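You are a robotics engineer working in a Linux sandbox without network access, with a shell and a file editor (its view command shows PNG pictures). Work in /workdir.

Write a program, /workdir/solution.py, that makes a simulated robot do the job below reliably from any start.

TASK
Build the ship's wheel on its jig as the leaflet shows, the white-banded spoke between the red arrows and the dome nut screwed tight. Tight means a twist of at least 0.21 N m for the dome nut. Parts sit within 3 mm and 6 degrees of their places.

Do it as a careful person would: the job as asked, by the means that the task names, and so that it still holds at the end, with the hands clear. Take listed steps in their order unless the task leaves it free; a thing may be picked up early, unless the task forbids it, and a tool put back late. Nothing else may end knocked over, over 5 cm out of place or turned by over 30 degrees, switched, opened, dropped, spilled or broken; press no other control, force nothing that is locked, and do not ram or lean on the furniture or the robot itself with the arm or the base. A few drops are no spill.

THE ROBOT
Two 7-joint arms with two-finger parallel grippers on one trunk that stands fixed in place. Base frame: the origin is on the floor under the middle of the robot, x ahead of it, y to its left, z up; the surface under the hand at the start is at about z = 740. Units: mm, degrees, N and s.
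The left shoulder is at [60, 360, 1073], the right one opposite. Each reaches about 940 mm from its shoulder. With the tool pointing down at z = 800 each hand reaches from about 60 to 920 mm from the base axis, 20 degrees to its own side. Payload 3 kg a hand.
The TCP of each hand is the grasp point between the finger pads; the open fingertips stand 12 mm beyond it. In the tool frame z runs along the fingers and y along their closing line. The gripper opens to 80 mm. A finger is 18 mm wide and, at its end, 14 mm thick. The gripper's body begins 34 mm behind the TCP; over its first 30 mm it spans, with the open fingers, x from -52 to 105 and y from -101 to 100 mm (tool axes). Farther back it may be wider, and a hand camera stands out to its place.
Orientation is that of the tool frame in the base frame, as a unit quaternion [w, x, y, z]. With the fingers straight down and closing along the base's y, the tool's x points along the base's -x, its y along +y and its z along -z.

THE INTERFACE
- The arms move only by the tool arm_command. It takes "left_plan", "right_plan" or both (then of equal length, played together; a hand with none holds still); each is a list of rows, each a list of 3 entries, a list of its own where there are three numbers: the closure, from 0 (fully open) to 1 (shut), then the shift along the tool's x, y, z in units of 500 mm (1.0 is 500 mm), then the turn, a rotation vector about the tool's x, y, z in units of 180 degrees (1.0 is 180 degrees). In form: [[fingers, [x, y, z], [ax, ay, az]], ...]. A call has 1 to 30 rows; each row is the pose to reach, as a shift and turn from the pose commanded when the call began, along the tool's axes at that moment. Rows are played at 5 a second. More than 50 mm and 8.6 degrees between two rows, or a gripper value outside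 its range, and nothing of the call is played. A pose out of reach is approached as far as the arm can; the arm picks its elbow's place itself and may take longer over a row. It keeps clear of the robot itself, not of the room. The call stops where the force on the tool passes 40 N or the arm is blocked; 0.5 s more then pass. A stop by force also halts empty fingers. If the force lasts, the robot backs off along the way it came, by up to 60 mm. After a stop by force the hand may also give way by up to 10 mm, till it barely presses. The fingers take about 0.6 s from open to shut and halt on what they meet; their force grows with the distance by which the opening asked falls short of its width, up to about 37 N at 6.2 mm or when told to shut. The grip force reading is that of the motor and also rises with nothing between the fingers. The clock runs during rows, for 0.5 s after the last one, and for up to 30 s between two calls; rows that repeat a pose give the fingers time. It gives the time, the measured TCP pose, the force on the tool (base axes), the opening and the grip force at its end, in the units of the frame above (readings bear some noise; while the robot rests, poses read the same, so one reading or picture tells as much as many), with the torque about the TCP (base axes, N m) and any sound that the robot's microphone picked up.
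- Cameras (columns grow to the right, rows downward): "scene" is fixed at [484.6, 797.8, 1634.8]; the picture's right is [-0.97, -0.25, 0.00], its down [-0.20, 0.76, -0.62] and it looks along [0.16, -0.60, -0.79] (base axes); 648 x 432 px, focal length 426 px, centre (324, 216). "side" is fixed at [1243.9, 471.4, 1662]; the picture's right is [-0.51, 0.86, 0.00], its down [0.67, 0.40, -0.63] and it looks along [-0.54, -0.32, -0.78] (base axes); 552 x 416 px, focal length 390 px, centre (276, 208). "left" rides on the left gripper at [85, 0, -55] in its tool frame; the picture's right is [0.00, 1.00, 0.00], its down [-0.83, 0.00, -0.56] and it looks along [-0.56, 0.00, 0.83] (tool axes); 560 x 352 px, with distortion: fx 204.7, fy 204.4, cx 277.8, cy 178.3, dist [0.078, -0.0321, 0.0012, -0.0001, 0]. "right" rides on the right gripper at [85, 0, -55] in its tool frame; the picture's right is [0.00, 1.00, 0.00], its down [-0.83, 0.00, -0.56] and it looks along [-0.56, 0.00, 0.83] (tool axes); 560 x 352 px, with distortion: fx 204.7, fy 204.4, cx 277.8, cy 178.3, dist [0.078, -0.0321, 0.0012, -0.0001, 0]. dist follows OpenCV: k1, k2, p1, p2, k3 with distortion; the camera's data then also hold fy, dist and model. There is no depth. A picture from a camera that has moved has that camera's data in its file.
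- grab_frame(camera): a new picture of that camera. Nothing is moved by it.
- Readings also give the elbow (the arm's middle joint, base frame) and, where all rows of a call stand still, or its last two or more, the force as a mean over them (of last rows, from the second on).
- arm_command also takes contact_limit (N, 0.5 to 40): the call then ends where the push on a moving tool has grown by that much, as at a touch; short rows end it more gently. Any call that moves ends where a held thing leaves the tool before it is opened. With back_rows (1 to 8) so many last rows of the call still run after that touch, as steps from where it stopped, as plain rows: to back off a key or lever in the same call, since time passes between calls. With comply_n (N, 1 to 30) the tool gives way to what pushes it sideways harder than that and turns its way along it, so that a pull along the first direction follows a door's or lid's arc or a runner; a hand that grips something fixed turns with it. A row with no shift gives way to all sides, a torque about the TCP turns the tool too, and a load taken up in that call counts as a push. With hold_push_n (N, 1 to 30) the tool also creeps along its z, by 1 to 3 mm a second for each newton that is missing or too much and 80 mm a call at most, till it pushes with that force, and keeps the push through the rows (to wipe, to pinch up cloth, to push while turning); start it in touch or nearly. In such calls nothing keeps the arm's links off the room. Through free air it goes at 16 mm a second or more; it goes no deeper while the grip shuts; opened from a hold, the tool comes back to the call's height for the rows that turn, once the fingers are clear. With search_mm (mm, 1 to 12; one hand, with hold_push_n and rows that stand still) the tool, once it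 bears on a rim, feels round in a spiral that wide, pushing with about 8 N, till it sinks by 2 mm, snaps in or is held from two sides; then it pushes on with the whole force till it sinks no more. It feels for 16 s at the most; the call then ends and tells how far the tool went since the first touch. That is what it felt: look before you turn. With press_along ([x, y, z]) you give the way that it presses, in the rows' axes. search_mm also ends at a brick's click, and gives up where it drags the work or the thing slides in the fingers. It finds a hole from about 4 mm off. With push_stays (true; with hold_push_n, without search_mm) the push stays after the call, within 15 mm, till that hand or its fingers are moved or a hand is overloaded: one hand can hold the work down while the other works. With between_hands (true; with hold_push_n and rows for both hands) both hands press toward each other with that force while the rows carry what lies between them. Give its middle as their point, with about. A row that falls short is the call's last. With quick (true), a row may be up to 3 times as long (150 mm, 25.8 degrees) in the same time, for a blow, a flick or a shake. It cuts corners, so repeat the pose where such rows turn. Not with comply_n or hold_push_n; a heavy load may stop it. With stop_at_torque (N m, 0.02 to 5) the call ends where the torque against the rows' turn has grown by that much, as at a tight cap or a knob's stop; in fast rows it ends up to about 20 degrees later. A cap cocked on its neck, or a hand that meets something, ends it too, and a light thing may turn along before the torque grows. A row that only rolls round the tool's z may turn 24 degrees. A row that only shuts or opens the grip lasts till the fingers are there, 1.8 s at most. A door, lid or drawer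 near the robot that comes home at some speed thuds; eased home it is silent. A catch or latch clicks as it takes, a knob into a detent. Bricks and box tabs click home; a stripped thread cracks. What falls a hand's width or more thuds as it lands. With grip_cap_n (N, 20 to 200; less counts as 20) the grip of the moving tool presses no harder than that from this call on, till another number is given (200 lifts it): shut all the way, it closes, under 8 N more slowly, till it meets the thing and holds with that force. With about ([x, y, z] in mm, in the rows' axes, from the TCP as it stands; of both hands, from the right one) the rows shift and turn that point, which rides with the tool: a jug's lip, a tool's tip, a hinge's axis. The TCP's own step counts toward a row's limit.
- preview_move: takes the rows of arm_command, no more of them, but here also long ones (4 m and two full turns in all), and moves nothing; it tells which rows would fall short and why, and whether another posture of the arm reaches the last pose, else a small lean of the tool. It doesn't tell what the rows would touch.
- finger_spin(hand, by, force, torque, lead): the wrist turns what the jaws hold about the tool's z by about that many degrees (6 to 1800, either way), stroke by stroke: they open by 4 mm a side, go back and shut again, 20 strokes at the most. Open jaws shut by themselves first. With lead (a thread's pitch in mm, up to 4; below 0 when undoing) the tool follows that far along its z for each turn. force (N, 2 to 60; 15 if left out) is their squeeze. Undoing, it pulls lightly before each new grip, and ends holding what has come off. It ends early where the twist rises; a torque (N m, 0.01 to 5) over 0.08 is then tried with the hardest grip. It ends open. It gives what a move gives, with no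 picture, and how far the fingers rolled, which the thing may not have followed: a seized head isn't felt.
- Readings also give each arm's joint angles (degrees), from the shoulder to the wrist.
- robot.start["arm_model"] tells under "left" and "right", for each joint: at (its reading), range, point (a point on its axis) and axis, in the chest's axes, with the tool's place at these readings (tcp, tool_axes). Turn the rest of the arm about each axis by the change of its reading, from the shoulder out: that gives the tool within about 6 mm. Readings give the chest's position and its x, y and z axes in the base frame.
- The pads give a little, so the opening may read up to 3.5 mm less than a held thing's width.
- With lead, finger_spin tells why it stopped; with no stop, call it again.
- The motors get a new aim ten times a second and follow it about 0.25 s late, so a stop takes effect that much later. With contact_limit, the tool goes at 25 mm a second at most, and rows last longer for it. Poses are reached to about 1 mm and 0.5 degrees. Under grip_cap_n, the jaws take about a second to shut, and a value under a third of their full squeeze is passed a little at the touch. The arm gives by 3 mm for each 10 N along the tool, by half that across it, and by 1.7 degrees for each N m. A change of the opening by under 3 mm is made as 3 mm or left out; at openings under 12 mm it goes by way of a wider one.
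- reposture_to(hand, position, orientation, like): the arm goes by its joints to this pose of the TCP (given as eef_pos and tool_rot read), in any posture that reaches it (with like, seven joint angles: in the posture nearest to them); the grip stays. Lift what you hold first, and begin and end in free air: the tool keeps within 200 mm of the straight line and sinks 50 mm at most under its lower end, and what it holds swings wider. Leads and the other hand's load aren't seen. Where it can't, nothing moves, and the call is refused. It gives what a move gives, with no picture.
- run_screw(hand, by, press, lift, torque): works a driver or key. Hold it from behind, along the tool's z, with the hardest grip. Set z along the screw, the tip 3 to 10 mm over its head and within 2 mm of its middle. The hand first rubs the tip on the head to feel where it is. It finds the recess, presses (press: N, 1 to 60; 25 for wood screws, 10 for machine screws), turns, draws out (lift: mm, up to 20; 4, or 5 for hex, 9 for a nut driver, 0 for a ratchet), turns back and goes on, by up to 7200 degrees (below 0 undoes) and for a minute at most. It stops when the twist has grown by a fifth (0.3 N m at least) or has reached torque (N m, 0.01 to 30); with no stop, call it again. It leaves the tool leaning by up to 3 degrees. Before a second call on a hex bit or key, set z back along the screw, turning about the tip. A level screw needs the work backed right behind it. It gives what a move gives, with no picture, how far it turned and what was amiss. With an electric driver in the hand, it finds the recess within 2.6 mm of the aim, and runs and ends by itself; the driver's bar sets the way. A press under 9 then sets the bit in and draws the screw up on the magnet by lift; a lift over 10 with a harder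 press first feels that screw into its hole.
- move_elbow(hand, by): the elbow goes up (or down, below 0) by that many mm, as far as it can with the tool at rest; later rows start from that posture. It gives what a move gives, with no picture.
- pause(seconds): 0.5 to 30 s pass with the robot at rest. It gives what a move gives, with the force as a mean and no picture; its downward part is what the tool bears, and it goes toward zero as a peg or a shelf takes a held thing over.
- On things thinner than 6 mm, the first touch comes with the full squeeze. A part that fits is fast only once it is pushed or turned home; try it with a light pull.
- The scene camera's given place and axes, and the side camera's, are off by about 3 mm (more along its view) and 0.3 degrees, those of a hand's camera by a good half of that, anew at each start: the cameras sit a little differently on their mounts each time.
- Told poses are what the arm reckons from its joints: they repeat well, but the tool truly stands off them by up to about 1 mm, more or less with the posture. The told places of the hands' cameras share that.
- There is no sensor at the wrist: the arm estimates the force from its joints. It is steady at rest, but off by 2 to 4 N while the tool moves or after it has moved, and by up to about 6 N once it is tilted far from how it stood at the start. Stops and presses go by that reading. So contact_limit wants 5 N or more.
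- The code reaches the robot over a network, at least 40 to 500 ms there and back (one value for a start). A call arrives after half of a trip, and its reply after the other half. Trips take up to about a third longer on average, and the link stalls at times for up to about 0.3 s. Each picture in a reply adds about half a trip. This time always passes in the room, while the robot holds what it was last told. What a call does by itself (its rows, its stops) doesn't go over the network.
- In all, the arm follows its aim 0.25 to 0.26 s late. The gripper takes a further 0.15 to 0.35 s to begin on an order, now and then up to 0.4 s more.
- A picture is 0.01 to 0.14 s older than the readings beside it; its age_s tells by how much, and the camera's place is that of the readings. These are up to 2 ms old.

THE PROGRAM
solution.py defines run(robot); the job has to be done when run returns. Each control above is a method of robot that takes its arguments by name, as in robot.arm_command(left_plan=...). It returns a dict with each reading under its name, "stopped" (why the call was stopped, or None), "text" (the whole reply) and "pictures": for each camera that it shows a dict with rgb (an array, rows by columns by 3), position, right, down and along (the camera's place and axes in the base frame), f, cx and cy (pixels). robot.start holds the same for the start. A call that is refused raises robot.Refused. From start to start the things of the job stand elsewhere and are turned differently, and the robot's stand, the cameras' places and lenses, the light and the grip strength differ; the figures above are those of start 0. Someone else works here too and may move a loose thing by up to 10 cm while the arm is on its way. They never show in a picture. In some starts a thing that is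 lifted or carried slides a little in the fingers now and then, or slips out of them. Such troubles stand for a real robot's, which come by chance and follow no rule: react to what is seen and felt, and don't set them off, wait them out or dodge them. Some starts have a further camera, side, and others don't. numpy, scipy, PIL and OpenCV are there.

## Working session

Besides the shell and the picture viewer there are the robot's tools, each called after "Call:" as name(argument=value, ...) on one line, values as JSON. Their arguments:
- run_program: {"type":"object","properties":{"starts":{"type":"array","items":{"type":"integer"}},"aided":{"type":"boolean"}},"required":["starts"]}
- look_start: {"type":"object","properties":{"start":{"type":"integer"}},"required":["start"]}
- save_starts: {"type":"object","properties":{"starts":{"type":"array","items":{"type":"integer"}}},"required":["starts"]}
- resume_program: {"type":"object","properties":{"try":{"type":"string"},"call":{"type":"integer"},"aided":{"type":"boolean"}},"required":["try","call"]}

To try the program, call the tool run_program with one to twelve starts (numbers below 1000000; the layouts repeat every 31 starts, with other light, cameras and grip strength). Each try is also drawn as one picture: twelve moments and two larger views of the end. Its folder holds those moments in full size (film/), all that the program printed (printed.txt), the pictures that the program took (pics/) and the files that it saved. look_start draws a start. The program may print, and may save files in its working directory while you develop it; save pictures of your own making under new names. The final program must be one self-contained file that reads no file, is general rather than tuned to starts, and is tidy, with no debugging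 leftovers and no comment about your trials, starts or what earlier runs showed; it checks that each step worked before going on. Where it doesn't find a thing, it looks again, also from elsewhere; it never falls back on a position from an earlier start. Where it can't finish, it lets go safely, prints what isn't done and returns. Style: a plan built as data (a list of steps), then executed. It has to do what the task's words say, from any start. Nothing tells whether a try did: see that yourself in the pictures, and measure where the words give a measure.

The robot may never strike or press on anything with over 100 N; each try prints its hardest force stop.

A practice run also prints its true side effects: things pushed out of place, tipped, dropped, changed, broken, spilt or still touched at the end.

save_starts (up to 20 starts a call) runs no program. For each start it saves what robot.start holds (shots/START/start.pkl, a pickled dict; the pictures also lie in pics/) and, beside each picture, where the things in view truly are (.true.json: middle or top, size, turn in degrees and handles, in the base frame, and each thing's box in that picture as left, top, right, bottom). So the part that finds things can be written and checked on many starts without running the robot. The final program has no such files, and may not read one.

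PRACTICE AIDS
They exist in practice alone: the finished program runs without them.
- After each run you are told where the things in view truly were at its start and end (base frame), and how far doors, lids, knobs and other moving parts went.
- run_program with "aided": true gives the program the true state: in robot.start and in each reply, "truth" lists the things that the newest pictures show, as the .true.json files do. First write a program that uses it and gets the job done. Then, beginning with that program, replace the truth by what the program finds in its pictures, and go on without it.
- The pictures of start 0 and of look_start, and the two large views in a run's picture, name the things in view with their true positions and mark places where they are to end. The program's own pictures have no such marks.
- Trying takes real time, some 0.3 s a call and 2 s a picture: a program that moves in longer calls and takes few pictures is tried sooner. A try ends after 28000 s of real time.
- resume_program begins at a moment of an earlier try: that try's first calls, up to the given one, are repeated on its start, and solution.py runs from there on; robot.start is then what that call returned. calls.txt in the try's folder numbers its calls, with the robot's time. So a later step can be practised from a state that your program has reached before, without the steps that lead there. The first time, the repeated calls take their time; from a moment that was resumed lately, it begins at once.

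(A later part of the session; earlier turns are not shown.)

```bash
cd /workdir && sed -n 700,960p runs/039_start138/log.txt | cut -c1-220; tail -30 runs/039_start138/calls.txt | cut -c1-200
```

```text
   cmd right 3 {} None
   cmd right 2 {} None
   look 75 right t 728.5
  sight 0.86 [-1.   -0.71  0.95 -0.16 -0.04 -0.02]
 confirm [ 0.2   0.89 -1.75  0.82 -0.88 -0.27] 0.89
   refresh segment [-0.39 -1.79 -0.1 ] 0.85
   refresh spoke [-0.   -0.35 -0.14] 0.84
   refresh white-banded spoke [ 0.44 -0.05  0.15] 0.83
 nominal [-0.2  -0.89 -0.38]
STEP check the wheel
   cmd right 4 {} None
   swing right [ 0.4   0.1  -0.2  -0.11  0.    0.  ] [-11. -37.   0. 152.   0.  65. -11.] [-10. -37.  -1. 152.  -0.  65. -10.] None
   swing left [-0.04 -0.59  0.5  -0.1  -0.05 -0.04] [25. 37.  0. 94.  0. 49. 75.] [26. 37. -1. 93.  0. 50. 75.] None
   look 76 left t 737.6
  sight 0.88 [ 0.02  0.01 -0.43 -0.05  0.05 -0.14]
   swing left [-0.32 -0.14  0.2   0.13  0.19  0.01] [ 25.  37.   0.  94.   0.  49. -45.] [ 23.  37.   3.  93.  -2.  50. -44.] None
   look 77 left t 742.1
  sight 0.85 [-0.07  0.12  0.03 -0.09  0.03 -0.17]
   swing left [ 0.01  0.15 -0.1  -0.01 -0.11 -0.01] [  25.   37.    0.   94.    0.   49. -165.] [  22.   37.    4.   93.   -3.   50. -163.] None
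   look 78 left t 746.5
  sight 0.87 [ 0.29 -0.37 -0.4  -0.13  0.09 -0.11]
   recheck hub 0.0 [ 0.18 -0.3   0.15 -0.12  0.01 -0.18] 0.86
   recheck white-banded spoke 0 [ 0.46 -0.67 -0.09 -0.15 -0.21  0.07] 0.82
   recheck spoke 90 [ 0.71 -0.04 -0.23 -0.78 -0.09 -0.14] 0.85
   recheck spoke 180 [-0.4   0.39 -0.2  -0.26  0.25  0.46] 0.86
   recheck spoke 270 [-0.39 -0.28 -0.08  0.72 -0.23  0.17] 0.85
   recheck spoke 45 [-0.46 -0.3  -0.54 -0.43 -0.04  0.18] 0.87
   recheck spoke 135 [-0.24 -0.09 -0.03 -0.09  0.07 -0.3 ] 0.84
   recheck spoke 225 [ 0.41  0.17  0.06  1.22 -0.34  0.28] 0.83
   recheck spoke 315 [-0.35 -0.57 -0.19 -0.16 -0.16  0.07] 0.88
   recheck segment 22.5 [-0.14 -0.55 -0.34 -0.33  0.   -0.25] 0.91
   recheck segment 112.5 [ 0.42 -0.74 -0.56  1.02 -0.1   0.9 ] 0.89
   recheck segment 202.5 [ 0.63  1.28 -0.86 -1.1   0.07 -0.56] 0.92
   recheck segment 292.5 [-0.41 -0.32 -0.5  -1.08  0.32 -0.04] 0.9
   recheck segment 67.5 [-0.12  0.69 -0.22 -0.13  0.73 -0.03] 0.91
   recheck segment 157.5 [ 0.03  0.46 -0.53 -0.13  0.96  0.36] 0.91
   recheck segment 247.5 [ 0.97 -0.4  -0.56  0.14 -0.87  0.53] 0.92
   recheck segment 337.5 [-0.53 -1.51  0.33 -0.21 -0.69 -1.23] 0.9
STEP seat the cap
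 way right 18 final [ 901.44 -329.59] lean 26 [  60.   23. -177.] [  90.   18. -135.]
   swing left [ 0.  -0.2  0.1  0.   0.   0. ] [-11. -37.   0. 152.   0.  65. -11.] [-11. -37.  -0. 152.  -0.  65. -11.] None
   swing right [ 0.01  0.52  0.23 -0.01  0.24 -0.12] [   2.   56.    0.   69.    0.   29. -177.] [   3.   56.   -1.   69.   -1.   29. -177.] None
   cmd right 3 {} None
   look 79 right t 760.3
 inspect [ 0.41  0.47 -1.6   0.    0.    0.24] 0.9
 way right 19 final [ 901.85 -329.13] lean 26 [  60.   23. -177.] [  90.   18. -135.]
   cmd right 3 {} None
   cmd right 3 {} None
   cmd right 8 {'contact_limit': 10} None
 down None [ 0.4   0.57 -0.12 -0.14  0.24  0.21] [-1.3, 0.6, 1.7] 43.7
   cmd right 3 {} None
 gap 37.5 26.0
 path 20 [794, 794, 794, 794, 808, 808, 839]
   cmd right 21 {} None
 brought [  55.   49.  -22.   92.   -2.   21. -135.] 37.5
   look 80 right t 773.9
  sight 0.86 [-0.01 -0.9  -0.04 -0.1   0.02  0.01]
  held [-0.39 -0.19  0.21  0.22  0.32  0.42] 0.9 [] 
   cmd right 3 {} None
   cmd right 30 {'contact_limit': 6.0} None
   cmd right 3 {'contact_limit': 6.0} None
  lower  [-0.08  0.38  1.09  0.14  0.07 -0.05] [-1.9, -1.4, 0.5]
   cmd right 3 {} None
   cmd right 3 {} None
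   cmd right 3 {} None
   cmd right 2 {} None
   look 81 right t 790.7
  sight 0.87 [-0.31 -0.33  0.31 -0.07  0.02  0.  ]
 confirm [-0.39  0.42  0.63  0.04  0.43 -0.  ] 0.89
 nominal [-0.39  0.42  0.  ]
STEP start the dome nut
 way right 2 final [525.94 -62.37] lean 0 [124.  22.  24.] [68. 54.  5.]
   cmd right 3 {} None
   swing right [-0.32 -0.29 -0.6   0.23  0.02 -0.11] [ 33.  17.   0. 127.   0.  36.  24.] [ 32.  17.   0. 127.  -0.  36.  24.] None
   cmd right 3 {} None
   look 82 right t 799.3
 inspect [-0.06 -0.56  0.29  0.    0.    0.97] 0.93
 way right 2 final [526.25 -62.84] lean 0 [124.  22.  23.] [68. 54.  5.]
   cmd right 3 {} None
   cmd right 3 {} None
   cmd right 8 {'contact_limit': 10} None
 down None [ 0.17 -0.13 -0.16  0.24 -0.09  0.05] [0.7, -2.3, 0.2] 34.4
   cmd right 3 {} None
 gap 27.7 26.0
 path 11 [800, 800, 801, 818]
   cmd right 12 {} stopped in row 12 (right hand): the force on the tool passed its limit at 40 N (the readings are from after the stop); the commanded pose is now the measured one
TROUBLE the right arm fell short: stopped in row 12 (right hand): the force on the tool passed its limit at 40 N (the readings are from after the stop); the commanded pose is now the measured one
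STEP start the dome nut
   cmd right 3 {} None
 path 11 [831, 801, 799, 786]
   cmd right 12 {} None
 brought [ 18.  33.   4. 119.  -5.  28.  -5.] 27.4
   cmd right 12 {'contact_limit': 6.0} stopped in row 12 (right hand): the force on the tool changed by as much as was asked; the commanded pose now lies on the row's line, as far along as the tool got
  lower STOP [-0.94 -0.35  2.1  -0.08 -0.08  0.22] [-1.5, -1.7, 0.4]
   cmd right 3 {} None
   cmd right 3 {} None
   cmd right 3 {} None
   cmd right 4 {} None
   swing right [-0.33  0.09  0.1   0.   -0.26 -0.04] [ 22.  21.   0. 120.   0.  38.  75.] [ 23.  21.  -1. 120.   0.  38.  75.] None
   look 83 right t 829.6
  sight 0.83 [-0.16 -0.64  0.94 -0.    0.01  0.17]
   swing right [-0.17  0.1  -0.2   0.1   0.06 -0.07] [ 22.  21.   0. 120.   0.  38. -45.] [ 21.  21.   2. 120.  -1.  38. -44.] None
   look 84 right t 834.0
  sight 0.87 [-0.21  0.43  1.7   0.03  0.02  0.06]
   swing right [ 0.32  0.45 -0.1  -0.01  0.23 -0.14] [  22.   21.    0.  120.    0.   38. -165.] [  19.   21.    3.  120.   -2.   38. -164.] None
   look 85 right t 838.4
  sight 0.82 [-0.33  0.05  0.85 -0.01  0.01 -0.14]
   lie 0 [ 597.13 -141.97  752.82    1.09    0.73    0.7 ] 0.95219487
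   lie 45 [ 597.42 -141.64  752.14   17.6   -34.29   53.88] 0.9467347
   lie 90 [ 596.45 -143.3   746.5   -18.45   -7.54 -117.85] 0.89262295
   lie 125 [ 596.48 -143.43  745.2    34.12   19.79 -112.4 ] 0.916069
   rough [([597.0, -142.0, 740.0, -0.0, 1.0, 0.0], 0.84), ([597.0, -142.0, 740.0, 0.0, 1.0, 60.0], 0.84), ([597.0, -142.0, 740.0, -0.0, 1.0, 61.0], 0.83)]
 search dome nut [ 599.83 -140.99] [ 597.12 -141.79  740.      0.      0.     59.43] 0.84
   recheck dome nut loose [-0.01 -0.02  0.37  0.35  0.3  -0.05] 0.84
   recheck spoke 270 [-0.9  -0.37  0.35 -0.05  0.    0.15] 0.81
   recheck spoke 225 [-0.16  0.29 -0.16  1.19 -0.81  0.85] 0.83
   recheck segment 247.5 [-0.07 -0.38 -0.15  0.61 -0.45 -0.06] 0.9
 way left 0 final [ 597.13 -141.8 ] lean 0 [ 75.  46. -48.] [ 93.  43. -35.]
   swing right [ 0.4  -0.5   0.3   0.   -0.23  0.  ] [-11. -37.   0. 152.   0.  65. -11.] [-11. -37.   0. 152.   0.  65. -11.] None
   swing left [-0.5  -0.43  0.   -0.    0.   -0.29] [ 43.  46.   0.  79.   0.  56. -48.] [ 42.  46.   2.  79.  -1.  56. -46.] None
   cmd left 3 {} None
   look 86 left t 851.4
 inspect [ 0.01 -0.15 -0.06  0.    0.    0.59] 0.82
 way left 0 final [ 597.27 -141.87] lean 0 [ 75.  46. -47.] [ 93.  43. -35.]
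   cmd left 3 {} None
   cmd left 3 {} None
   cmd left 8 {'contact_limit': 10} None
 down None [-0.43 -0.07  0.34  0.    0.    0.14] [-0.2, 0.1, 1.5] 35.0
   cmd left 3 {} None
 gap 27.7 26.3
 path 11 [786, 799, 799, 831]
   cmd left 12 {} stopped in row 8 (left hand): the held thing left the tool; the commanded pose is now the measured one
TROUBLE the dome nut slipped out of the fingers
STEP start the dome nut
   cmd left 3 {} None
DROPPED dome nut [650.91 -13.43 785.8    0.18  -0.21  77.73] jig [-34.29 -83.28  33.8 ]
   cmd left 3 {} None
   cmd left 3 {} None
   cmd left 3 {} None
   swing left [-0.3   0.    0.2   0.   -0.23  0.  ] [-11. -37.   0. 152.   0.  65. -11.] [-10. -37.  -1. 152.  -0.  65. -10.] None
   swing right [ 0.38  0.51  0.4   0.09  0.21 -0.04] [30. 36.  0. 95.  0. 49. 75.] [29. 37.  2. 95. -1. 49. 76.] None
   look 87 right t 875.0
  sight 0.87 [-0.52  0.2   0.77 -0.05 -0.06  0.01]
   swing right [ 0.26 -0.06 -0.3  -0.18 -0.14  0.1 ] [ 30.  36.   0.  95.   0.  49. -45.] [ 29.  36.   1.  95.  -1.  49. -45.] None
   look 88 right t 879.5
  sight 0.84 [-0.4  -0.33  0.71 -0.12  0.03  0.08]
   swing right [ 0.02  0.28 -0.2   0.21  0.14 -0.12] [  30.   36.    0.   95.    0.   49. -165.] [  27.   36.    4.   95.   -3.   48. -164.] None
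   look 89 right t 884.0
  sight 0.89 [ 0.13 -0.1  -0.1  -0.08 -0.1  -0.09]
   lie 0 [619.96 -96.1  753.36  -0.12  -9.1   -9.43] 0.9157173
   lie 45 [ 619.24  -96.98  751.89  -23.57  -17.67 -133.79] 0.91045827
   lie 90 [ 619.62  -96.51  752.44    6.18   -1.29 -135.24] 0.92245597
   lie 125 [ 619.53  -96.34  752.17  -33.84  -15.61 -132.76] 0.9221204
   rough [([629.0, -87.0, 754.0, 102.0, 43.0, -99.0], 0.85), ([629.0, -87.0, 754.0, 97.0, -12.0, -57.0], 0.85), ([629.0, -87.0, 754.0, 102.0, 43.0, -99.0], 0.85)]
 search dome nut [650.91 -13.43] [628.52 -86.56 754.38 102.24  42.9  -99.01] 0.85
   recheck dome nut loose [-0.01  0.   -0.    0.02  0.   -0.01] 0.85
   recheck spoke 180 [-1.03  0.75  0.59  0.64  0.47  0.09] 0.8
   recheck spoke 270 [-1.52  0.26 -0.   -0.63  0.04 -0.13] 0.85
   recheck spoke 225 [-1.26 -0.31 -0.17  0.66 -0.11 -0.06] 0.83
   recheck spoke 315 [-0.38 -0.09 -0.32 -0.35  0.14 -0.11] 0.85
   recheck segment 202.5 [-0.02 -0.31 -0.09  0.14 -2.44  0.3 ] 0.89
   recheck segment 292.5 [-0.76  0.51 -0.43 -0.05  0.04 -0.16] 0.87
   recheck segment 157.5 [-0.57  0.86  0.74  1.14 -0.28  1.72] 0.91
   recheck segment 247.5 [-2.21 -0.55 -0.22 -0.22 -1.09  0.01] 0.88
   recheck segment 337.5 [-0.1  -0.9  -0.28 -1.21 -0.7  -1.72] 0.91
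   recheck cap 0.0 [-0.44  0.59  0.51 -0.09  0.23  0.  ] 0.9
 way left 46 ('relay', array([ 560., -120.]), 12, array([ -6.,   0.,  13.,   0., 135.,   0.]), 32) [628.53 -86.55] lean 47 [ 76.  51. -76.] [101.  19.  79.]
   swing right [ 0.2  -0.3  -0.5   0.    0.    0.34] [-11. -37.   0. 152.   0.  65. -11.] [-11. -37.  -0. 152.  -0.  65. -10.] None
   swing left [-0.05  0.24 -0.05  0.15  0.   -0.13] [ 39.  48.   0.  82.   0.  55. -82.] [ 71.  53. -31.  81. -26.  59. -69.] None
   cmd left 3 {} None
   look 90 left t 903.7
 inspect [-0.91 -0.28 -0.52 -0.    0.   -0.12] 0.9
 way left 42 ('relay', array([ 560., -120.]), 12, array([ -6.,   0.,  13.,   0., 135.,   0.]), 32) [628.67 -86.01] lean 47 [ 76.  51. -76.] [101.  19.  78.]
   cmd left 3 {} None
   cmd left 3 {} None
   cmd left 8 {'contact_limit': 10} None
 down None [-0.05 -0.06 -0.42 -0.04 -0.    0.02] [0.0, -0.1, 1.8] 39.5
   cmd left 3 {} None
 gap 31.6 26.0
 path 27 [792, 793, 795, 795, 795, 795, 794, 793, 791]
   cmd left 28 {} None
 brought [ 95.  65. -51. 101.  30.  25.  57.] 31.6
   cmd left 12 {'contact_limit': 6.0} None
  lower  [-0.09  0.3   0.71  0.09  0.18 -0.18] [-0.5, -0.8, 3.0]
   cmd left 3 {} None
   cmd left 3 {} None
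   cmd left 3 {} None
STEP start the dome nut
   cmd left 4 {} None
   swing left [ 0.6   0.    0.4  -0.11 -0.11  0.23] [-11. -37.   0. 152.   0.  65. -11.] [-10. -37.  -1. 152.  -0.  65. -11.] None
   swing right [ 0.19 -0.07  0.2  -0.05 -0.1  -0.04] [ 26.  18.   0. 126.   0.  36.  75.] [ 25.  18.   0. 126.  -0.  36.  75.] None
   look 91 right t 937.6
  sight 0.87 [ 0.26 -0.56  0.64 -0.03 -0.05  0.17]
   swing right [-0.03 -0.12  0.    0.12  0.23 -0.04] [ 26.  18.   0. 126.   0.  36. -45.] [ 23.  18.   3. 126.  -2.  36. -44.] None
   look 92 right t 942.0
  sight 0.85 [-0.17  0.55  0.8   0.06  0.07  0.09]
   swing right [ 0.21 -0.46 -0.1   0.    0.    0.01] [  26.   18.    0.  126.    0.   36. -165.] [  24.   18.    2.  126.   -1.   36. -164.] None
   look 93 right t 946.5
  sight 0.87 [-0.19  0.    0.58 -0.03 -0.01 -0.1 ]
   lie 0 [ 563.34 -118.34  752.38   -2.88   -0.08   14.64] 0.9482463
   lie 45 [ 563.48 -117.69  752.07   21.72  -28.45   70.62] 0.94094104
   lie 90 [ 563.24 -119.73  746.9     0.51  -21.71 -106.67] 0.8908536
   lie 125 [ 563.15 -119.78  745.42   26.59   18.48 -101.87] 0.8981649
   rough [([563.0, -118.0, 740.0, 1.0, 0.0, 75.0], 0.82), ([563.0, -118.0, 740.0, 1.0, -1.0, 74.0], 0.82), ([563.0, -118.0, 740.0, 1.0, 1.0, 14.0], 0.81)]
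 search dome nut [ 559.98 -119.69] [ 563.11 -118.43  740.      0.      0.     14.22] 0.81
   recheck dome nut loose [-0.02 -0.02  0.2   0.34  0.31 -0.04] 0.81
   recheck spoke 270 [-1.75  1.05 -0.59 -0.11 -1.44 -1.46] 0.79
   recheck spoke 225 [-1.5  -0.19 -0.04  0.88 -0.27 -0.28] 0.84
   recheck segment 202.5 [-0.22  0.6   0.76  1.04 -0.59  0.43] 0.86
   recheck segment 247.5 [-2.19  0.09  0.15 -0.77 -0.73  0.64] 0.9
 way left 0 final [ 563.1  -118.45] lean 0 [ 89.  39. -32.] [ 93.  43. -35.]
   swing right [ 0.3  -0.5  -0.5  -0.   -0.11 -0.11] [-11. -37.   0. 152.   0.  65. -11.] [-12. -37.   0. 152.   0.  65. -11.] None
   swing left [-0.31 -0.18 -0.2   0.02 -0.16  0.05] [ 44.  38.   0.  92.   0.  50. -32.] [ 42.  38.   1.  92.  -1.  50. -32.] None
   cmd left 3 {} None
   look 94 left t 959.5
 inspect [ 0.21 -0.23  0.11  0.    0.    0.79] 0.83
 way left 0 final [ 563.36 -118.63] lean 0 [ 89.  39. -31.] [ 93.  43. -35.]
   cmd left 3 {} None
   cmd left 3 {} None
   cmd left 8 {'contact_limit': 10} None
 down None [ 0.04 -0.05 -0.39 -0.05 -0.25  0.01] [-0.5, -0.6, 2.1] 34.7
   cmd left 3 {} None
 gap 27.7 26.0
 path 11 [786, 801, 801, 831]
   cmd left 12 {} None
 brought [ 28.  42.  -3.  93.   3.  45. -37.] 27.7
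   look 95 left t 971.2
  sight 0.81 [ 0.31  0.66  0.42  0.02 -0.02 -0.18]
  held [-0.52  1.12  0.15  1.72  0.84 -1.49] 0.86 [] 
   cmd left 3 {} None
   cmd left 8 {'contact_limit': 6.0} stopped in row 7 (left hand): the force on the tool changed by as much as was asked; the commanded pose now lies on the row's line, as far along as the tool got
  lower STOP [ 0.02  0.52  4.    0.23 -0.09 -0.01] [-0.4, -0.7, -1.7]
   cmd left 2 {'hold_push_n': 8, 'search_mm': 3, 'press_along': [0.0266483423054687, -0.017828243121863006, 0.9994858776388781]} stopped in row 2 (left hand): it sank and bears again, or is held from two sides; the comma
  feel ['the left tool went since the first touch: [0.0, 0.1, -0.3]', 'stopped in row 2 (left hand): it sank and bears again, or is held from two sides; the commanded pose is now the measured one']
  FELT 0.2
 spin ['t: 1033.0', 'stops so far: 1, the hardest at 40 N', 'fingers rolled: 720.0', 'strokes: 5'] [685.99  69.52 813.39] 42.6
   cmd left 3 {} None
   cmd left 3 {} None
   cmd left 3 {} None
   cmd left 2 {} None
   look 96 left t 1039.1
  sight 0.91 [-0.05 -0.33 -0.54 -0.1   0.05 -0.13]
 confirm [ 0.43  0.03  4.4   1.59 -0.09  0.  ] 0.85
 nominal [ 0.43  0.03 -0.  ]
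STEP tighten the dome nut
   swing left [ 0.24 -0.28  0.3   0.12  0.2  -0.05] [ 25.  37.   0.  94.   0.  49. -37.] [ 24.  37.   2.  94.  -1.  50. -36.] None
   cmd left 2 {} None
   look 97 left t 1045.8
 inspect [-0.38 -0.55  0.93  0.    0.    0.52] 0.87
   cmd left 3 {} None
   cmd left 3 {} None
   cmd left 8 {'contact_limit': 10} None
 down None [-0.09  0.38 -0.16  0.12  0.2   0.05] [-1.6, -0.3, 1.2] 35.3
 spin ['t: 1116.8', 'stops so far: 1, the hardest at 40 N', 'fingers rolled: 1080.0', 'strokes: 7'] [684.8  70.3 808.1] 42.6
 spin ['t: 1162.1', 'stops so far: 1, the hardest at 40 N', 'fingers rolled: 364.0', 'strokes: 5', 'stopped: the twist at the wrist rose to the torque asked for'] [685.   70.  806.7] 42.8
 spin ['t: 1174.5', 'stops so far: 1, the hardest at 40 N', 'fingers rolled: 1.0', 'strokes: 2', 'stopped: the twist at the wrist rose to the torque asked for'] [685.   69.8 806.9] 43.1
   cmd left 3 {} None
   cmd left 3 {} None
   cmd left 2 {} None
   look 98 left t 1179.5
  sight 0.86 [-0.01 -0.22  0.1  -0.12  0.07 -0.15]
463 971.6 s grab_frame
464 973.3 s arm_command
465 975.5 s arm_command
466 990.7 s arm_command
467 1033.0 s finger_spin
468 1034.6 s arm_command
469 1036.0 s arm_command
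470 1037.9 s arm_command
471 1039.1 s arm_command
472 1039.4 s grab_frame
473 1044.5 s reposture_to
474 1045.8 s arm_command
475 1046.2 s grab_frame
476 1048.4 s arm_command
477 1049.8 s arm_command
478 1052.3 s arm_command
479 1116.8 s finger_spin
480 1162.1 s finger_spin
481 1174.5 s finger_spin
482 1176.0 s arm_command
483 1178.2 s arm_command
484 1179.5 s arm_command
485 1179.9 s grab_frame
486 1184.3 s reposture_to
487 1184.6 s grab_frame
488 1188.7 s reposture_to
489 1189.0 s grab_frame
490 1193.1 s reposture_to
491 1193.4 s grab_frame
492 1200.3 s reposture_to
```

```bash
cd /workdir && cat src/a_head.py src/f_arm.py src/g_ways.py
```

```text
"""Build the ship's wheel on its jig in the order of the leaflet.

Every part is found and measured with the hand cameras by fitting a model of its edges to the
pictures. It is measured again in the fingers, lowered into its seat under a force limit, and
checked in a new picture before the next step begins.
"""
import math
from collections import Counter
from dataclasses import dataclass
from functools import lru_cache
from itertools import product

import cv2
import numpy as np
from scipy.ndimage import maximum_filter1d
from scipy.optimize import linear_sum_assignment
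from scipy.spatial.transform import Rotation


# ---------------------------------------------------------------------------------------------
# Poses (4 x 4 matrices; mm and degrees)

def frame(place=(0, 0, 0), yaw=0.0, pitch=0.0, roll=0.0):
    pose = np.eye(4)
    pose[:3, :3] = Rotation.from_euler("ZYX", [yaw, pitch, roll], degrees=True).as_matrix()
    pose[:3, 3] = place
    return pose


def inverse(pose):
    back = np.eye(4)
    back[:3, :3] = pose[:3, :3].T
    back[:3, 3] = -pose[:3, :3].T @ pose[:3, 3]
    return back


def carry(pose, points):
    return np.asarray(points, float) @ pose[:3, :3].T + pose[:3, 3]


def from_twist(twist):
    """A pose from three shifts and a rotation vector."""
    pose = np.eye(4)
    pose[:3, :3] = cv2.Rodrigues(np.radians(np.asarray(twist[3:], float)))[0]
    pose[:3, 3] = twist[:3]
    return pose


def to_twist(pose):
    return np.r_[pose[:3, 3], Rotation.from_matrix(pose[:3, :3]).as_rotvec(degrees=True)]


def shifted(pose, by):
    """The pose, shifted along the base's axes."""
    return frame(by) @ pose


def heading(way):
    return math.degrees(math.atan2(way[1], way[0]))


def yaw_of(pose):
    return heading(pose[:2, 0])


def tilt_of(pose):
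    return math.degrees(math.acos(np.clip(pose[2, 2], -1, 1)))


def wrap(angle, period=360.0):
    return (angle + period / 2) % period - period / 2


def unit(vectors):
    vectors = np.asarray(vectors, float)
    return vectors / np.maximum(np.linalg.norm(vectors, axis=-1, keepdims=True), 1e-9)


def apart(a, b):
    """The level distance between two poses."""
    return float(np.linalg.norm(a[:2, 3] - b[:2, 3]))


def levelled(pose, share=1.0):
    """The pose with that share of its tilt taken away."""
    axis = unit(np.cross(pose[:3, 2], (0, 0, 1)))
    return frame(pose[:3, 3]) @ from_twist((0, 0, 0, *axis * tilt_of(pose) * share)) @ shifted(pose, -pose[:3, 3])
# ---------------------------------------------------------------------------------------------
# The arms

DOWN = frame(pitch=180)
FULL_OPENING = 80.0
CAMERA_PLACE = (85, 0, -54.5)
UPPER_ARM, FOREARM, WRIST_BEHIND, WRIST_ASIDE = 326.6, 392.8, 207.0, 88.0
STRAIGHT_ELBOW, UPPER_ARM_SET = 26.8, 14.6
ELBOW_RADIUS, WRIST_RADIUS, GRIPPER_RADIUS = 125.0, 70.0, 120.0
GRIPPER = gripper_points(FULL_OPENING)
TRAVEL_HEIGHT = TABLE_HEIGHT + 140
SWEEP = 140.0   # the room that the gripper's body needs round it as it swings


class Trouble(Exception):
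    """An attempt went wrong in a way that another attempt may mend."""


def nearest_along(path, pose):
    """The pose on the straight lines through the path that is nearest to the given one."""
    between = [a @ from_twist(share * to_twist(inverse(a) @ b))
               for a, b in zip(path, path[1:]) for share in np.linspace(0, 1, 11)]
    return min(between, key=lambda other: np.linalg.norm(to_twist(inverse(other) @ pose)))


class Arm:
    def __init__(self, robot, name):
        self.robot, self.name, self.state = robot, name, robot.start
        self.side = 1 if name == "left" else -1
        self.shoulder = np.add(robot.start["chest position"], robot.start["arm_model"][name]["point"][0])
        self.home = frame((400, self.side * 425, TABLE_HEIGHT + 340)) @ DOWN
        self.room = abs(self.home[1, 3]) + GRIPPER_RADIUS   # how far out to its own side the arm may go
        self.closure = 0.0
        self.mount = Body(np.eye(4))
        self.table = None        # the table's tint in this hand's camera
        self.leaflet = None
        self.error = np.eye(4)   # from where the arm reckons its tool to be to where it was seen
        self.aim = self.told     # the pose last commanded, from which rows are counted
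        self.part = None         # the part in the fingers
        self.held = None         # its pose in the tool's axes
        self.failures = []       # poses that the arm did not get to

    def read(self, name):
        return self.state[f"{self.name}_{name}"]

    @property
    def told(self):
        pose = frame(self.read("eef_pos"))
        pose[:3, :3] = Rotation.from_quat(np.roll(self.read("tool_rot"), -1)).as_matrix()
        return pose

    @property
    def pose(self):
        return self.error @ self.told

    def bearing(self, place):
        return heading(place[:2] - self.shoulder[:2])

    def in_plane(self, pose):
        """The arm in one plane with the tool's z, elbow up: the way out from the shoulder, square to
        that z, then the upper arm's rise from it and the elbow's bend, in radians."""
        z, way = pose[:3, 2], pose[:3, 3] - self.shoulder
        out = unit(way - (way @ z) * z)
        ahead, up = way @ out - WRIST_ASIDE, WRIST_BEHIND - way @ z
        span = min(max(math.hypot(ahead, up), 100), UPPER_ARM + FOREARM)
        bend = math.acos(min((span ** 2 - UPPER_ARM ** 2 - FOREARM ** 2) / (2 * UPPER_ARM * FOREARM), 1))
        rise = math.atan2(up, ahead) + math.atan2(FOREARM * math.sin(bend), UPPER_ARM + FOREARM * math.cos(bend))
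        return out, rise, bend

    def posture(self, pose):
        """Joint angles that reach the pose with the arm in one plane."""
        (x, y, _), (out, rise, bend) = pose[:3, :3].T, self.in_plane(pose)
        upper, elbow = 90 - UPPER_ARM_SET - math.degrees(rise), STRAIGHT_ELBOW + math.degrees(bend)
        roll = self.side * math.degrees(math.atan2(-out @ y, -out @ x))
        return np.array([-self.side * self.bearing(pose[:3, 3]), upper - math.degrees(math.asin(out[2])),
                         0, elbow, 0, 180 - upper - elbow, wrap(roll + 45) - 45])

    def strain(self, pose):
        """Above zero where the pose is too far away, below zero where it is too near."""
        joints = self.posture(pose)
        return max(39 - joints[3], 0) - max(joints[3] - 168, 7 - joints[5], 0)

    def overhang(self, pose):
        """By how much the elbow, the wrist or the gripper would stand out of the arm's room."""
        z, (out, rise, _) = pose[:3, 2], self.in_plane(pose)
        elbow = self.shoulder + UPPER_ARM * (math.cos(rise) * out - math.sin(rise) * z)
        wrist = pose[:3, 3] - WRIST_BEHIND * z - WRIST_ASIDE * out
        return max(self.side * elbow[1] + ELBOW_RADIUS, self.side * wrist[1] + WRIST_RADIUS,
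                   (self.side * carry(pose, GRIPPER)[:, 1]).max()) - self.room

    def within_reach(self, pose):
        """The pose, moved level toward or away from the shoulder as far as need be."""
        out = unit((pose[:3, 3] - self.shoulder) * (1, 1, 0))
        for _ in range(80):
            strain = self.strain(pose)
            if not strain:
                break
            pose = shifted(pose, -4 * np.sign(strain) * out)
        return pose

    def in_free_air(self, pose):
        """The pose, lifted to the travel height and drawn back from the leaflet and the table's end."""
        inward = max(self.side * pose[1, 3] + GRIPPER_RADIUS - self.room, self.overhang(pose), 0)
        pose = shifted(pose, (0, -self.side * inward, max(TRAVEL_HEIGHT - pose[2, 3], 0)))
        if self.leaflet:
            ahead, _, up = carry(inverse(self.leaflet.pose) @ pose, (0, 0, -40))
            pose = shifted(pose, -max(ahead + SWEEP - up * LEAFLET_LEAN, 0) * self.leaflet.pose[:3, 0])
        return self.within_reach(pose)

    def command(self, rows, **options):
        plan = [[self.closure, (row[:3] / 500).tolist(), (row[3:] / 180).tolist()] for row in rows]
        self.state = self.robot.arm_command(**{f"{self.name}_plan": plan}, **options)
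        log("   cmd", self.name, len(rows), options, self.state["stopped"], level=2)
        return self.state["stopped"]

    def follow(self, poses, stride=45.0, **options):
        """Pass through the poses in straight lines. Returns why the arm stopped, if it did."""
        path = [self.aim]
        for pose in poses:
            start, twist = path[-1], to_twist(inverse(self.error @ path[-1]) @ pose)
            count = math.ceil(max(np.linalg.norm(twist[:3]) / stride, np.linalg.norm(twist[3:]) / 8, 0.1))
            path += [start @ from_twist(twist * (k + 1) / count) for k in range(count)]
        path.append(path[-1])
        for first in range(1, len(path), 30):
            rows = path[first:first + 30]
            stopped = self.command([to_twist(inverse(self.aim) @ pose) for pose in rows], **options)
            if not stopped:
                self.aim = rows[-1]
            else:
                self.aim = nearest_along([self.aim] + rows, self.told) if "row's line" in stopped else self.told
            if self.part and ("left the tool" in (stopped or "") or self.read("finger_gap") < 6):
                raise Trouble(f"the {self.part.kind.name} slipped out of the fingers")
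            if stopped:
                return stopped
        return None

    def go(self, *poses, **options):
        """Follow poses through free air."""
        stopped = self.follow(poses, **options)
        lag = to_twist(inverse(self.aim) @ self.told)
        if np.linalg.norm(lag[:3]) > 2.2 or np.linalg.norm(lag[3:]) > 1:
            log("   lag", lag)
            self.aim = self.told
            stopped = stopped or self.follow(poses[-1:], **options)
        if stopped or np.linalg.norm(self.pose[:3, 3] - poses[-1][:3, 3]) > 6:
            self.fail(poses[-1], stopped or "out of reach")

    def fail(self, pose, why):
        self.failures.append(pose)
        raise Trouble(f"the {self.name} arm fell short: {why}")

    def withdraw(self):
        """Straight up, then back into free air."""
        up = self.within_reach(shifted(self.pose, (0, 0, max(TRAVEL_HEIGHT - self.pose[2, 3], 0))))
        if np.linalg.norm((self.in_free_air(up) - self.pose)[:3, 3]) > 10:
            self.go(up, self.in_free_air(up))

    def travel(self, pose):
        """Take the empty hand to the pose from above, in a fresh posture."""
        self.withdraw()
        above = self.in_free_air(pose)
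        turn = np.roll(Rotation.from_matrix(above[:3, :3]).as_quat(), 1)
        self.error = np.eye(4)
        try:
            self.state = self.robot.reposture_to(hand=self.name, position=above[:3, 3].tolist(),
                                                 orientation=turn.tolist(), like=self.posture(above).tolist())
        except self.robot.Refused as refusal:
            self.fail(pose, refusal)
        log("   swing", self.name, to_twist(inverse(above) @ self.pose), self.posture(above).round(), np.round(self.read("joint angles")), self.state["stopped"], level=2)
        self.aim = self.told if self.state["stopped"] else above
        if self.state["stopped"]:
            self.fail(pose, self.state["stopped"])
        if np.linalg.norm(above - pose) > 1:
            self.go(pose)

    def open_to(self, opening):
        """Returns the opening that the fingers reach."""
        self.closure = 1 - min(opening / FULL_OPENING, 1)
        self.command([np.zeros(6)] * 3)
        return self.read("finger_gap")

    def feel(self):
        """Press the held part down lightly and feel round in a spiral, till it sinks over its post."""
        self.command([np.zeros(6)] * 2, hold_push_n=8, search_mm=3, press_along=(-self.told[2, :3]).tolist())
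        log("  feel", [l for l in self.state["text"].split("\n") if l.startswith(("the ", "stopped"))])
        self.aim = self.told

    def spin(self, by, torque):
        """Screw the nut between the fingers down. Returns whether it stood the torque."""
        self.state = self.robot.finger_spin(hand=self.name, by=by, force=20, torque=torque, lead=THREAD_PITCH)
        log(" spin", [l for l in self.state["text"].split("\n") if not l.startswith(("left_", "right_", "chest"))], self.pose[:3, 3], self.read("finger_gap"))
        self.aim = self.told
        return "rose to the torque" in (self.state["stopped"] or "")

    def look(self):
        self.error = np.eye(4)
        picture = self.robot.grab_frame(camera=self.name)["pictures"][self.name]
        view = View({**picture, "position": carry(self.pose, CAMERA_PLACE)}, self.mount, self.table)
        view.blockers = [Body(self.pose, shape=finger_shape(self.read("finger_gap")))]
        keep(self, view)
        return view
# ---------------------------------------------------------------------------------------------
# Choosing grips and ways

SPARE_OPENING = 7.0
TOPPLING = 60   # a segment on its side is set down at this tilt and then pushed over
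PITCHES = (0, 8, 14, 20, 26, 31, 36, 41, -8, -14, -20)


@dataclass(frozen=True, eq=False)
class Grip:
    pose: np.ndarray   # of the tool, in the part's axes
    width: float
    cost: float = 0.0


@dataclass
class Way:
    """An arm takes a part with a grip and puts it at `goal`: its seat, or a place on the table."""
    cost: float
    arm: Arm = None
    grip: Grip = None
    goal: np.ndarray = None
    final: bool = False


@lru_cache(maxsize=None)
def open_gripper(width):
    return gripper_points(width + SPARE_OPENING)


@lru_cache(maxsize=None)
def seating_grips(kind):
    """Grips with the fingertips just clear of what lies under them, the handiest first."""
    tips = open_gripper(kind.width)[open_gripper(kind.width)[:, 2] > 0]
    grips = []
    for aim, pitch in product(kind.aims, (0,) if kind is NUT else PITCHES):
        lean = DOWN @ frame(pitch=pitch)
        pose = aim @ shifted(lean, (*-4 * lean[:2, 2], kind.ledge + 3 - carry(lean, tips)[:, 2].min()))
        blind = kind in SPOKES and pose[0, 0] > 0   # the camera sees the tenon only from its own side
        grips.append(Grip(pose, kind.width, max(0.5 * pitch, -pitch) + 0.4 * apart(aim, DOWN) + 6 * blind))
    return sorted(grips, key=lambda grip: grip.cost)


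@lru_cache(maxsize=None)
def moving_grips(kind):
    """Grips from all sides, for only moving a part."""
    return [Grip(hold.pose @ frame(pitch=pitch) @ frame((0, 0, depth - 12), turn), hold.width,
                 hold.cost + max(hold.depths) - depth)
            for hold in kind.holds for pitch, turn, depth in product(hold.pitches, (0, 180), hold.depths)]


def clearance(points, things):
    return min([thing.shape.distance(carry(inverse(thing.pose), points)) for thing in things] + [20.0])


def lean_of(tool):
    return 180 - tilt_of(tool)


def lifted(tool, by):
    """The tool's pose, moved up as straight as may be with something between its fingers."""
    closing = tool[:3, 1]
    return shifted(tool, by * unit((0, 0, 1) - closing[2] * closing))


def effort(arm, tool, lift=45.0):
    """How awkward it is to come down to the tool's pose; infinite where the arm cannot."""
    from_other_hand = np.linalg.norm(tool[:2, 3] - arm.home[:2, 3] * (1, -1))
    elbow, wrist, roll = arm.posture(tool)[[3, 5, 6]]
    if from_other_hand < 250 or abs(roll + 45) > 176 or arm.strain(tool) or arm.strain(shifted(tool, (0, 0, lift))):
        return math.inf
    overhang = arm.overhang(tool)
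    if overhang > 10:
        return math.inf
    failures = sum(apart(tool, pose) < 30 and np.trace(tool[:3, :3].T @ pose[:3, :3]) > 2.85 for pose in arm.failures)
    return (0.6 * max(64 - elbow, elbow - 156, 0) + 0.3 * max(16 - wrist, 0) + 0.2 * max(340 - from_other_hand, 0)
            + 0.01 * abs(roll + 45) + 0.6 * max(abs(roll + 45) - 150, 0) + 0.5 * max(overhang + 15, 0) + 30 * failures)


def crowding(pose, grip, things):
    """How near the open gripper comes to the things when a part is at the pose; infinite where
    it would land on one."""
    points = carry(pose @ grip.pose, open_gripper(grip.width))
    gap = points[:, 2].min() - TABLE_HEIGHT + 1
    gap = min(gap, clearance(points, things)) if gap > 1 else -1
    return 6 * max(3 - gap, 0) if gap > -0.5 else math.inf


def alike(kind, pose):
    """The poses in which a part sits just as it does in this one."""
    return [pose @ turn for turn in turns(0, int(kind.period) or 30)]


def direct_way(arms, part, seat, things):
    """The easiest way to take a part straight to its seat."""
    kind, best, goals = part.kind, Way(math.inf), alike(part.kind, seat)
    for grip, arm in product(seating_grips(kind), arms):
        if grip.cost >= best.cost or tilt_of(part.pose) > 25:
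            break
        tool = part.pose @ grip.pose
        cost = grip.cost + effort(arm, tool)
        if cost >= best.cost:
            continue
        roll = arm.posture(tool)[6]
        costs = [effort(arm, goal @ grip.pose, kind.stages[0][0] + 10)
                 + 0.02 * abs(arm.posture(goal @ grip.pose)[6] - roll) for goal in goals]
        cost, goal = cost + min(costs), goals[int(np.argmin(costs))]
        if cost < best.cost:
            cost += crowding(part.pose, grip, things) + crowding(goal, grip, things)
        if cost < best.cost:
            best = Way(cost, arm, grip, goal, final=True)
    return best


def laid_down(part, grip):
    """How a part is let go over the table's origin with this grip: low, and level enough to fall
    flat, or else on its side or tilted as it is. Returns the cost and that pose."""
    corners = np.concatenate(corners_of(part.shape, np.eye(4)))
    choices = [(math.inf, None)]
    for tilt in (*range(0, 37, 6), TOPPLING if part.kind is SEGMENT else 36, 84, 180):
        pose = levelled(shifted(part.pose, -part.pose[:3, 3]), 1 - min(tilt / (tilt_of(part.pose) + 1e-6), 1))
        bottom = carry(pose, corners)[:, 2].min()
        fall = max(bottom + 1.5 - carry(pose @ grip.pose, open_gripper(grip.width))[:, 2].min(), 0)
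        if fall < 7 and lean_of(pose @ grip.pose) < 55:
            choices.append((0.02 * tilt ** 2 + 2 * fall + 0.2 * lean_of(pose @ grip.pose),
                            shifted(pose, (0, 0, TABLE_HEIGHT + fall - bottom))))
    return min(choices, key=lambda choice: choice[0])


def ways_to_take(arm, part, things):
    """The best few ways for an arm to take a part and lay it flat; the place is still open."""
    tools = [(grip, part.pose @ grip.pose) for grip in moving_grips(part.kind)]
    ways = [Way(grip.cost + 0.3 * lean_of(tool) + effort(arm, tool), arm, grip)
            for grip, tool in tools if lean_of(tool) < 55]
    best = []
    for way in sorted(ways, key=lambda way: way.cost):
        if way.cost == math.inf or len(best) == 3 and way.cost > best[-1].cost:
            break
        way.cost += crowding(part.pose, way.grip, [part, *things])
        if way.cost < math.inf:
            cost, way.goal = laid_down(part, way.grip)
            way.cost += cost
        if way.cost < math.inf:
            best = sorted(best + [way], key=lambda other: other.cost)[:3]
    return best


def way_aside(take, part, scene, placer=None, seat=None):
    """The easiest way on from a take to a free place on the table, if need be one from which the
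    arm `placer` can take the part to its seat."""
    things = scene.things(part)
    best, tried, relief = Way(math.inf), 0, Relief(things, 16)
    spots = np.array([spot for spot in product(range(200, 1000, 20), range(-700, 700, 20))
                      if scene.depth_in_area(spot) > 15], float)
    spans = np.array([np.linalg.norm(spots - arm.shoulder[:2], axis=1) for arm in (take.arm, placer or take.arm)])
    ways = np.linalg.norm(spots - part.pose[:2, 3], axis=1)
    detours = 0.05 * np.maximum(np.abs(spans - 560) - 150, 0).sum(0) + 0.005 * ways
    on_side = tilt_of(take.goal) > 45   # then it needs room to be turned flat, its top away from the shoulder
    if on_side:
        cramped = Relief(things, 90).under(spots) > TABLE_HEIGHT
        detours += 0.1 * np.abs(spans[0] - 560) + 15 * (ways < 100) + 15 * cramped
    for index, turn in product(np.argsort(detours), turns(0, 30)):
        if take.cost + detours[index] > best.cost or tried > (30 if best.arm else 150):
            break
        pose = shifted(turn @ take.goal, (*spots[index], 0))
        points = carry(pose, core_points(part.shape))
        if relief.under(points).max() > TABLE_HEIGHT or scene.from_middle(points).min() < WHEEL_RADIUS + 15:
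            continue
        cost = take.cost + detours[index] + effort(take.arm, pose @ take.grip.pose) + 0.02 * abs(wrap(yaw_of(turn)))
        cost += 0.1 * on_side * abs(wrap(heading(pose[:2, 2]) - take.arm.bearing(pose[:3, 3])))
        if cost < best.cost:
            tried += 1
            cost += crowding(pose, take.grip, things)
        if cost < best.cost and placer:
            flat = frame((*pose[:2, 3], TABLE_HEIGHT + part.kind.rest), yaw_of(levelled(pose)))
            cost += direct_way([placer], Part(part.kind, flat), seat, things).cost
        if cost < best.cost:
            best = Way(cost, take.arm, take.grip, pose)
    return best


def carrying_path(arm, goal, scene):
    """Tool poses that take the held part over the goal: low, and as little over other things as may be."""
    start, to_tool = arm.pose @ arm.held, inverse(arm.held)
    first, last = arm.pose, goal @ to_tool
    wrist = arm.read("joint angles")[6]
    wrist += wrap(arm.posture(first)[6] - wrist)
    swing = arm.bearing(goal[:3, 3]) - arm.bearing(start[:3, 3])
    roll = arm.side * (arm.posture(last)[6] - wrist)
    roll += wrap(yaw_of(last) - yaw_of(first) - swing - roll)
    tip = to_twist(inverse(start) @ frame(yaw=-roll - swing) @ goal) * (0, 0, 0, 1, 1, 1)
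    way = (goal - start)[:3, 3] * (1, 1, 0)
    part_points = carry(arm.held, arm.part.shape.points[::5])
    points = np.r_[part_points, open_gripper(arm.part.kind.width)[::2]]
    relief, best = Relief(scene.things(), 6), (math.inf, None)
    for bow in (0, 45, -45, 90, -90, 140, -140):
        length = math.hypot(np.linalg.norm(way), 2.2 * bow)
        count = math.ceil(max(length / 24, abs(roll + swing) / 6, np.linalg.norm(tip) / 4, 1))
        tools, heights, cost = [], [], 0.0
        for share in np.linspace(0, 1, count + 1):
            place = start[:3, 3] + share * way + bow * math.sin(math.pi * share) * np.cross(unit(way), (0, 0, 1))
            yaw = share * roll + arm.bearing(place) - arm.bearing(start[:3, 3])
            pose = frame(place, yaw) @ shifted(start, -start[:3, 3]) @ from_twist(share * tip)
            tools.append(arm.within_reach(shifted(pose @ to_tool, (0, 0, TRAVEL_HEIGHT - 70 - place[2]))))
            places = carry(tools[-1], points)
            floors = relief.under(places)
            heights.append(tools[-1][2, 3] + (np.maximum(floors + 12, TABLE_HEIGHT + 31) - places[:, 2]).max())
            cost += 1 + 5 * (floors[:len(part_points)] > TABLE_HEIGHT + JIG_THICKNESS + 1).mean()
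            cost += 0.3 * max(25 - scene.depth_in_area(place), 0) + 2 * max(arm.overhang(tools[-1]), 0)
        heights = maximum_filter1d(heights, 3)
        heights = np.minimum(np.maximum.accumulate(heights), np.maximum.accumulate(heights[::-1])[::-1])
        cost += (heights - TABLE_HEIGHT - 45).sum() / 15
        if cost < best[0]:
            best = cost, [arm.within_reach(shifted(tool, (0, 0, height - tool[2, 3])))
                          for tool, height in zip(tools, heights)]
    path = best[1]
    up = arm.within_reach(shifted(first, (0, 0, max(path[0][2, 3] - first[2, 3], 0))))
    return [up] + path[1:]
```

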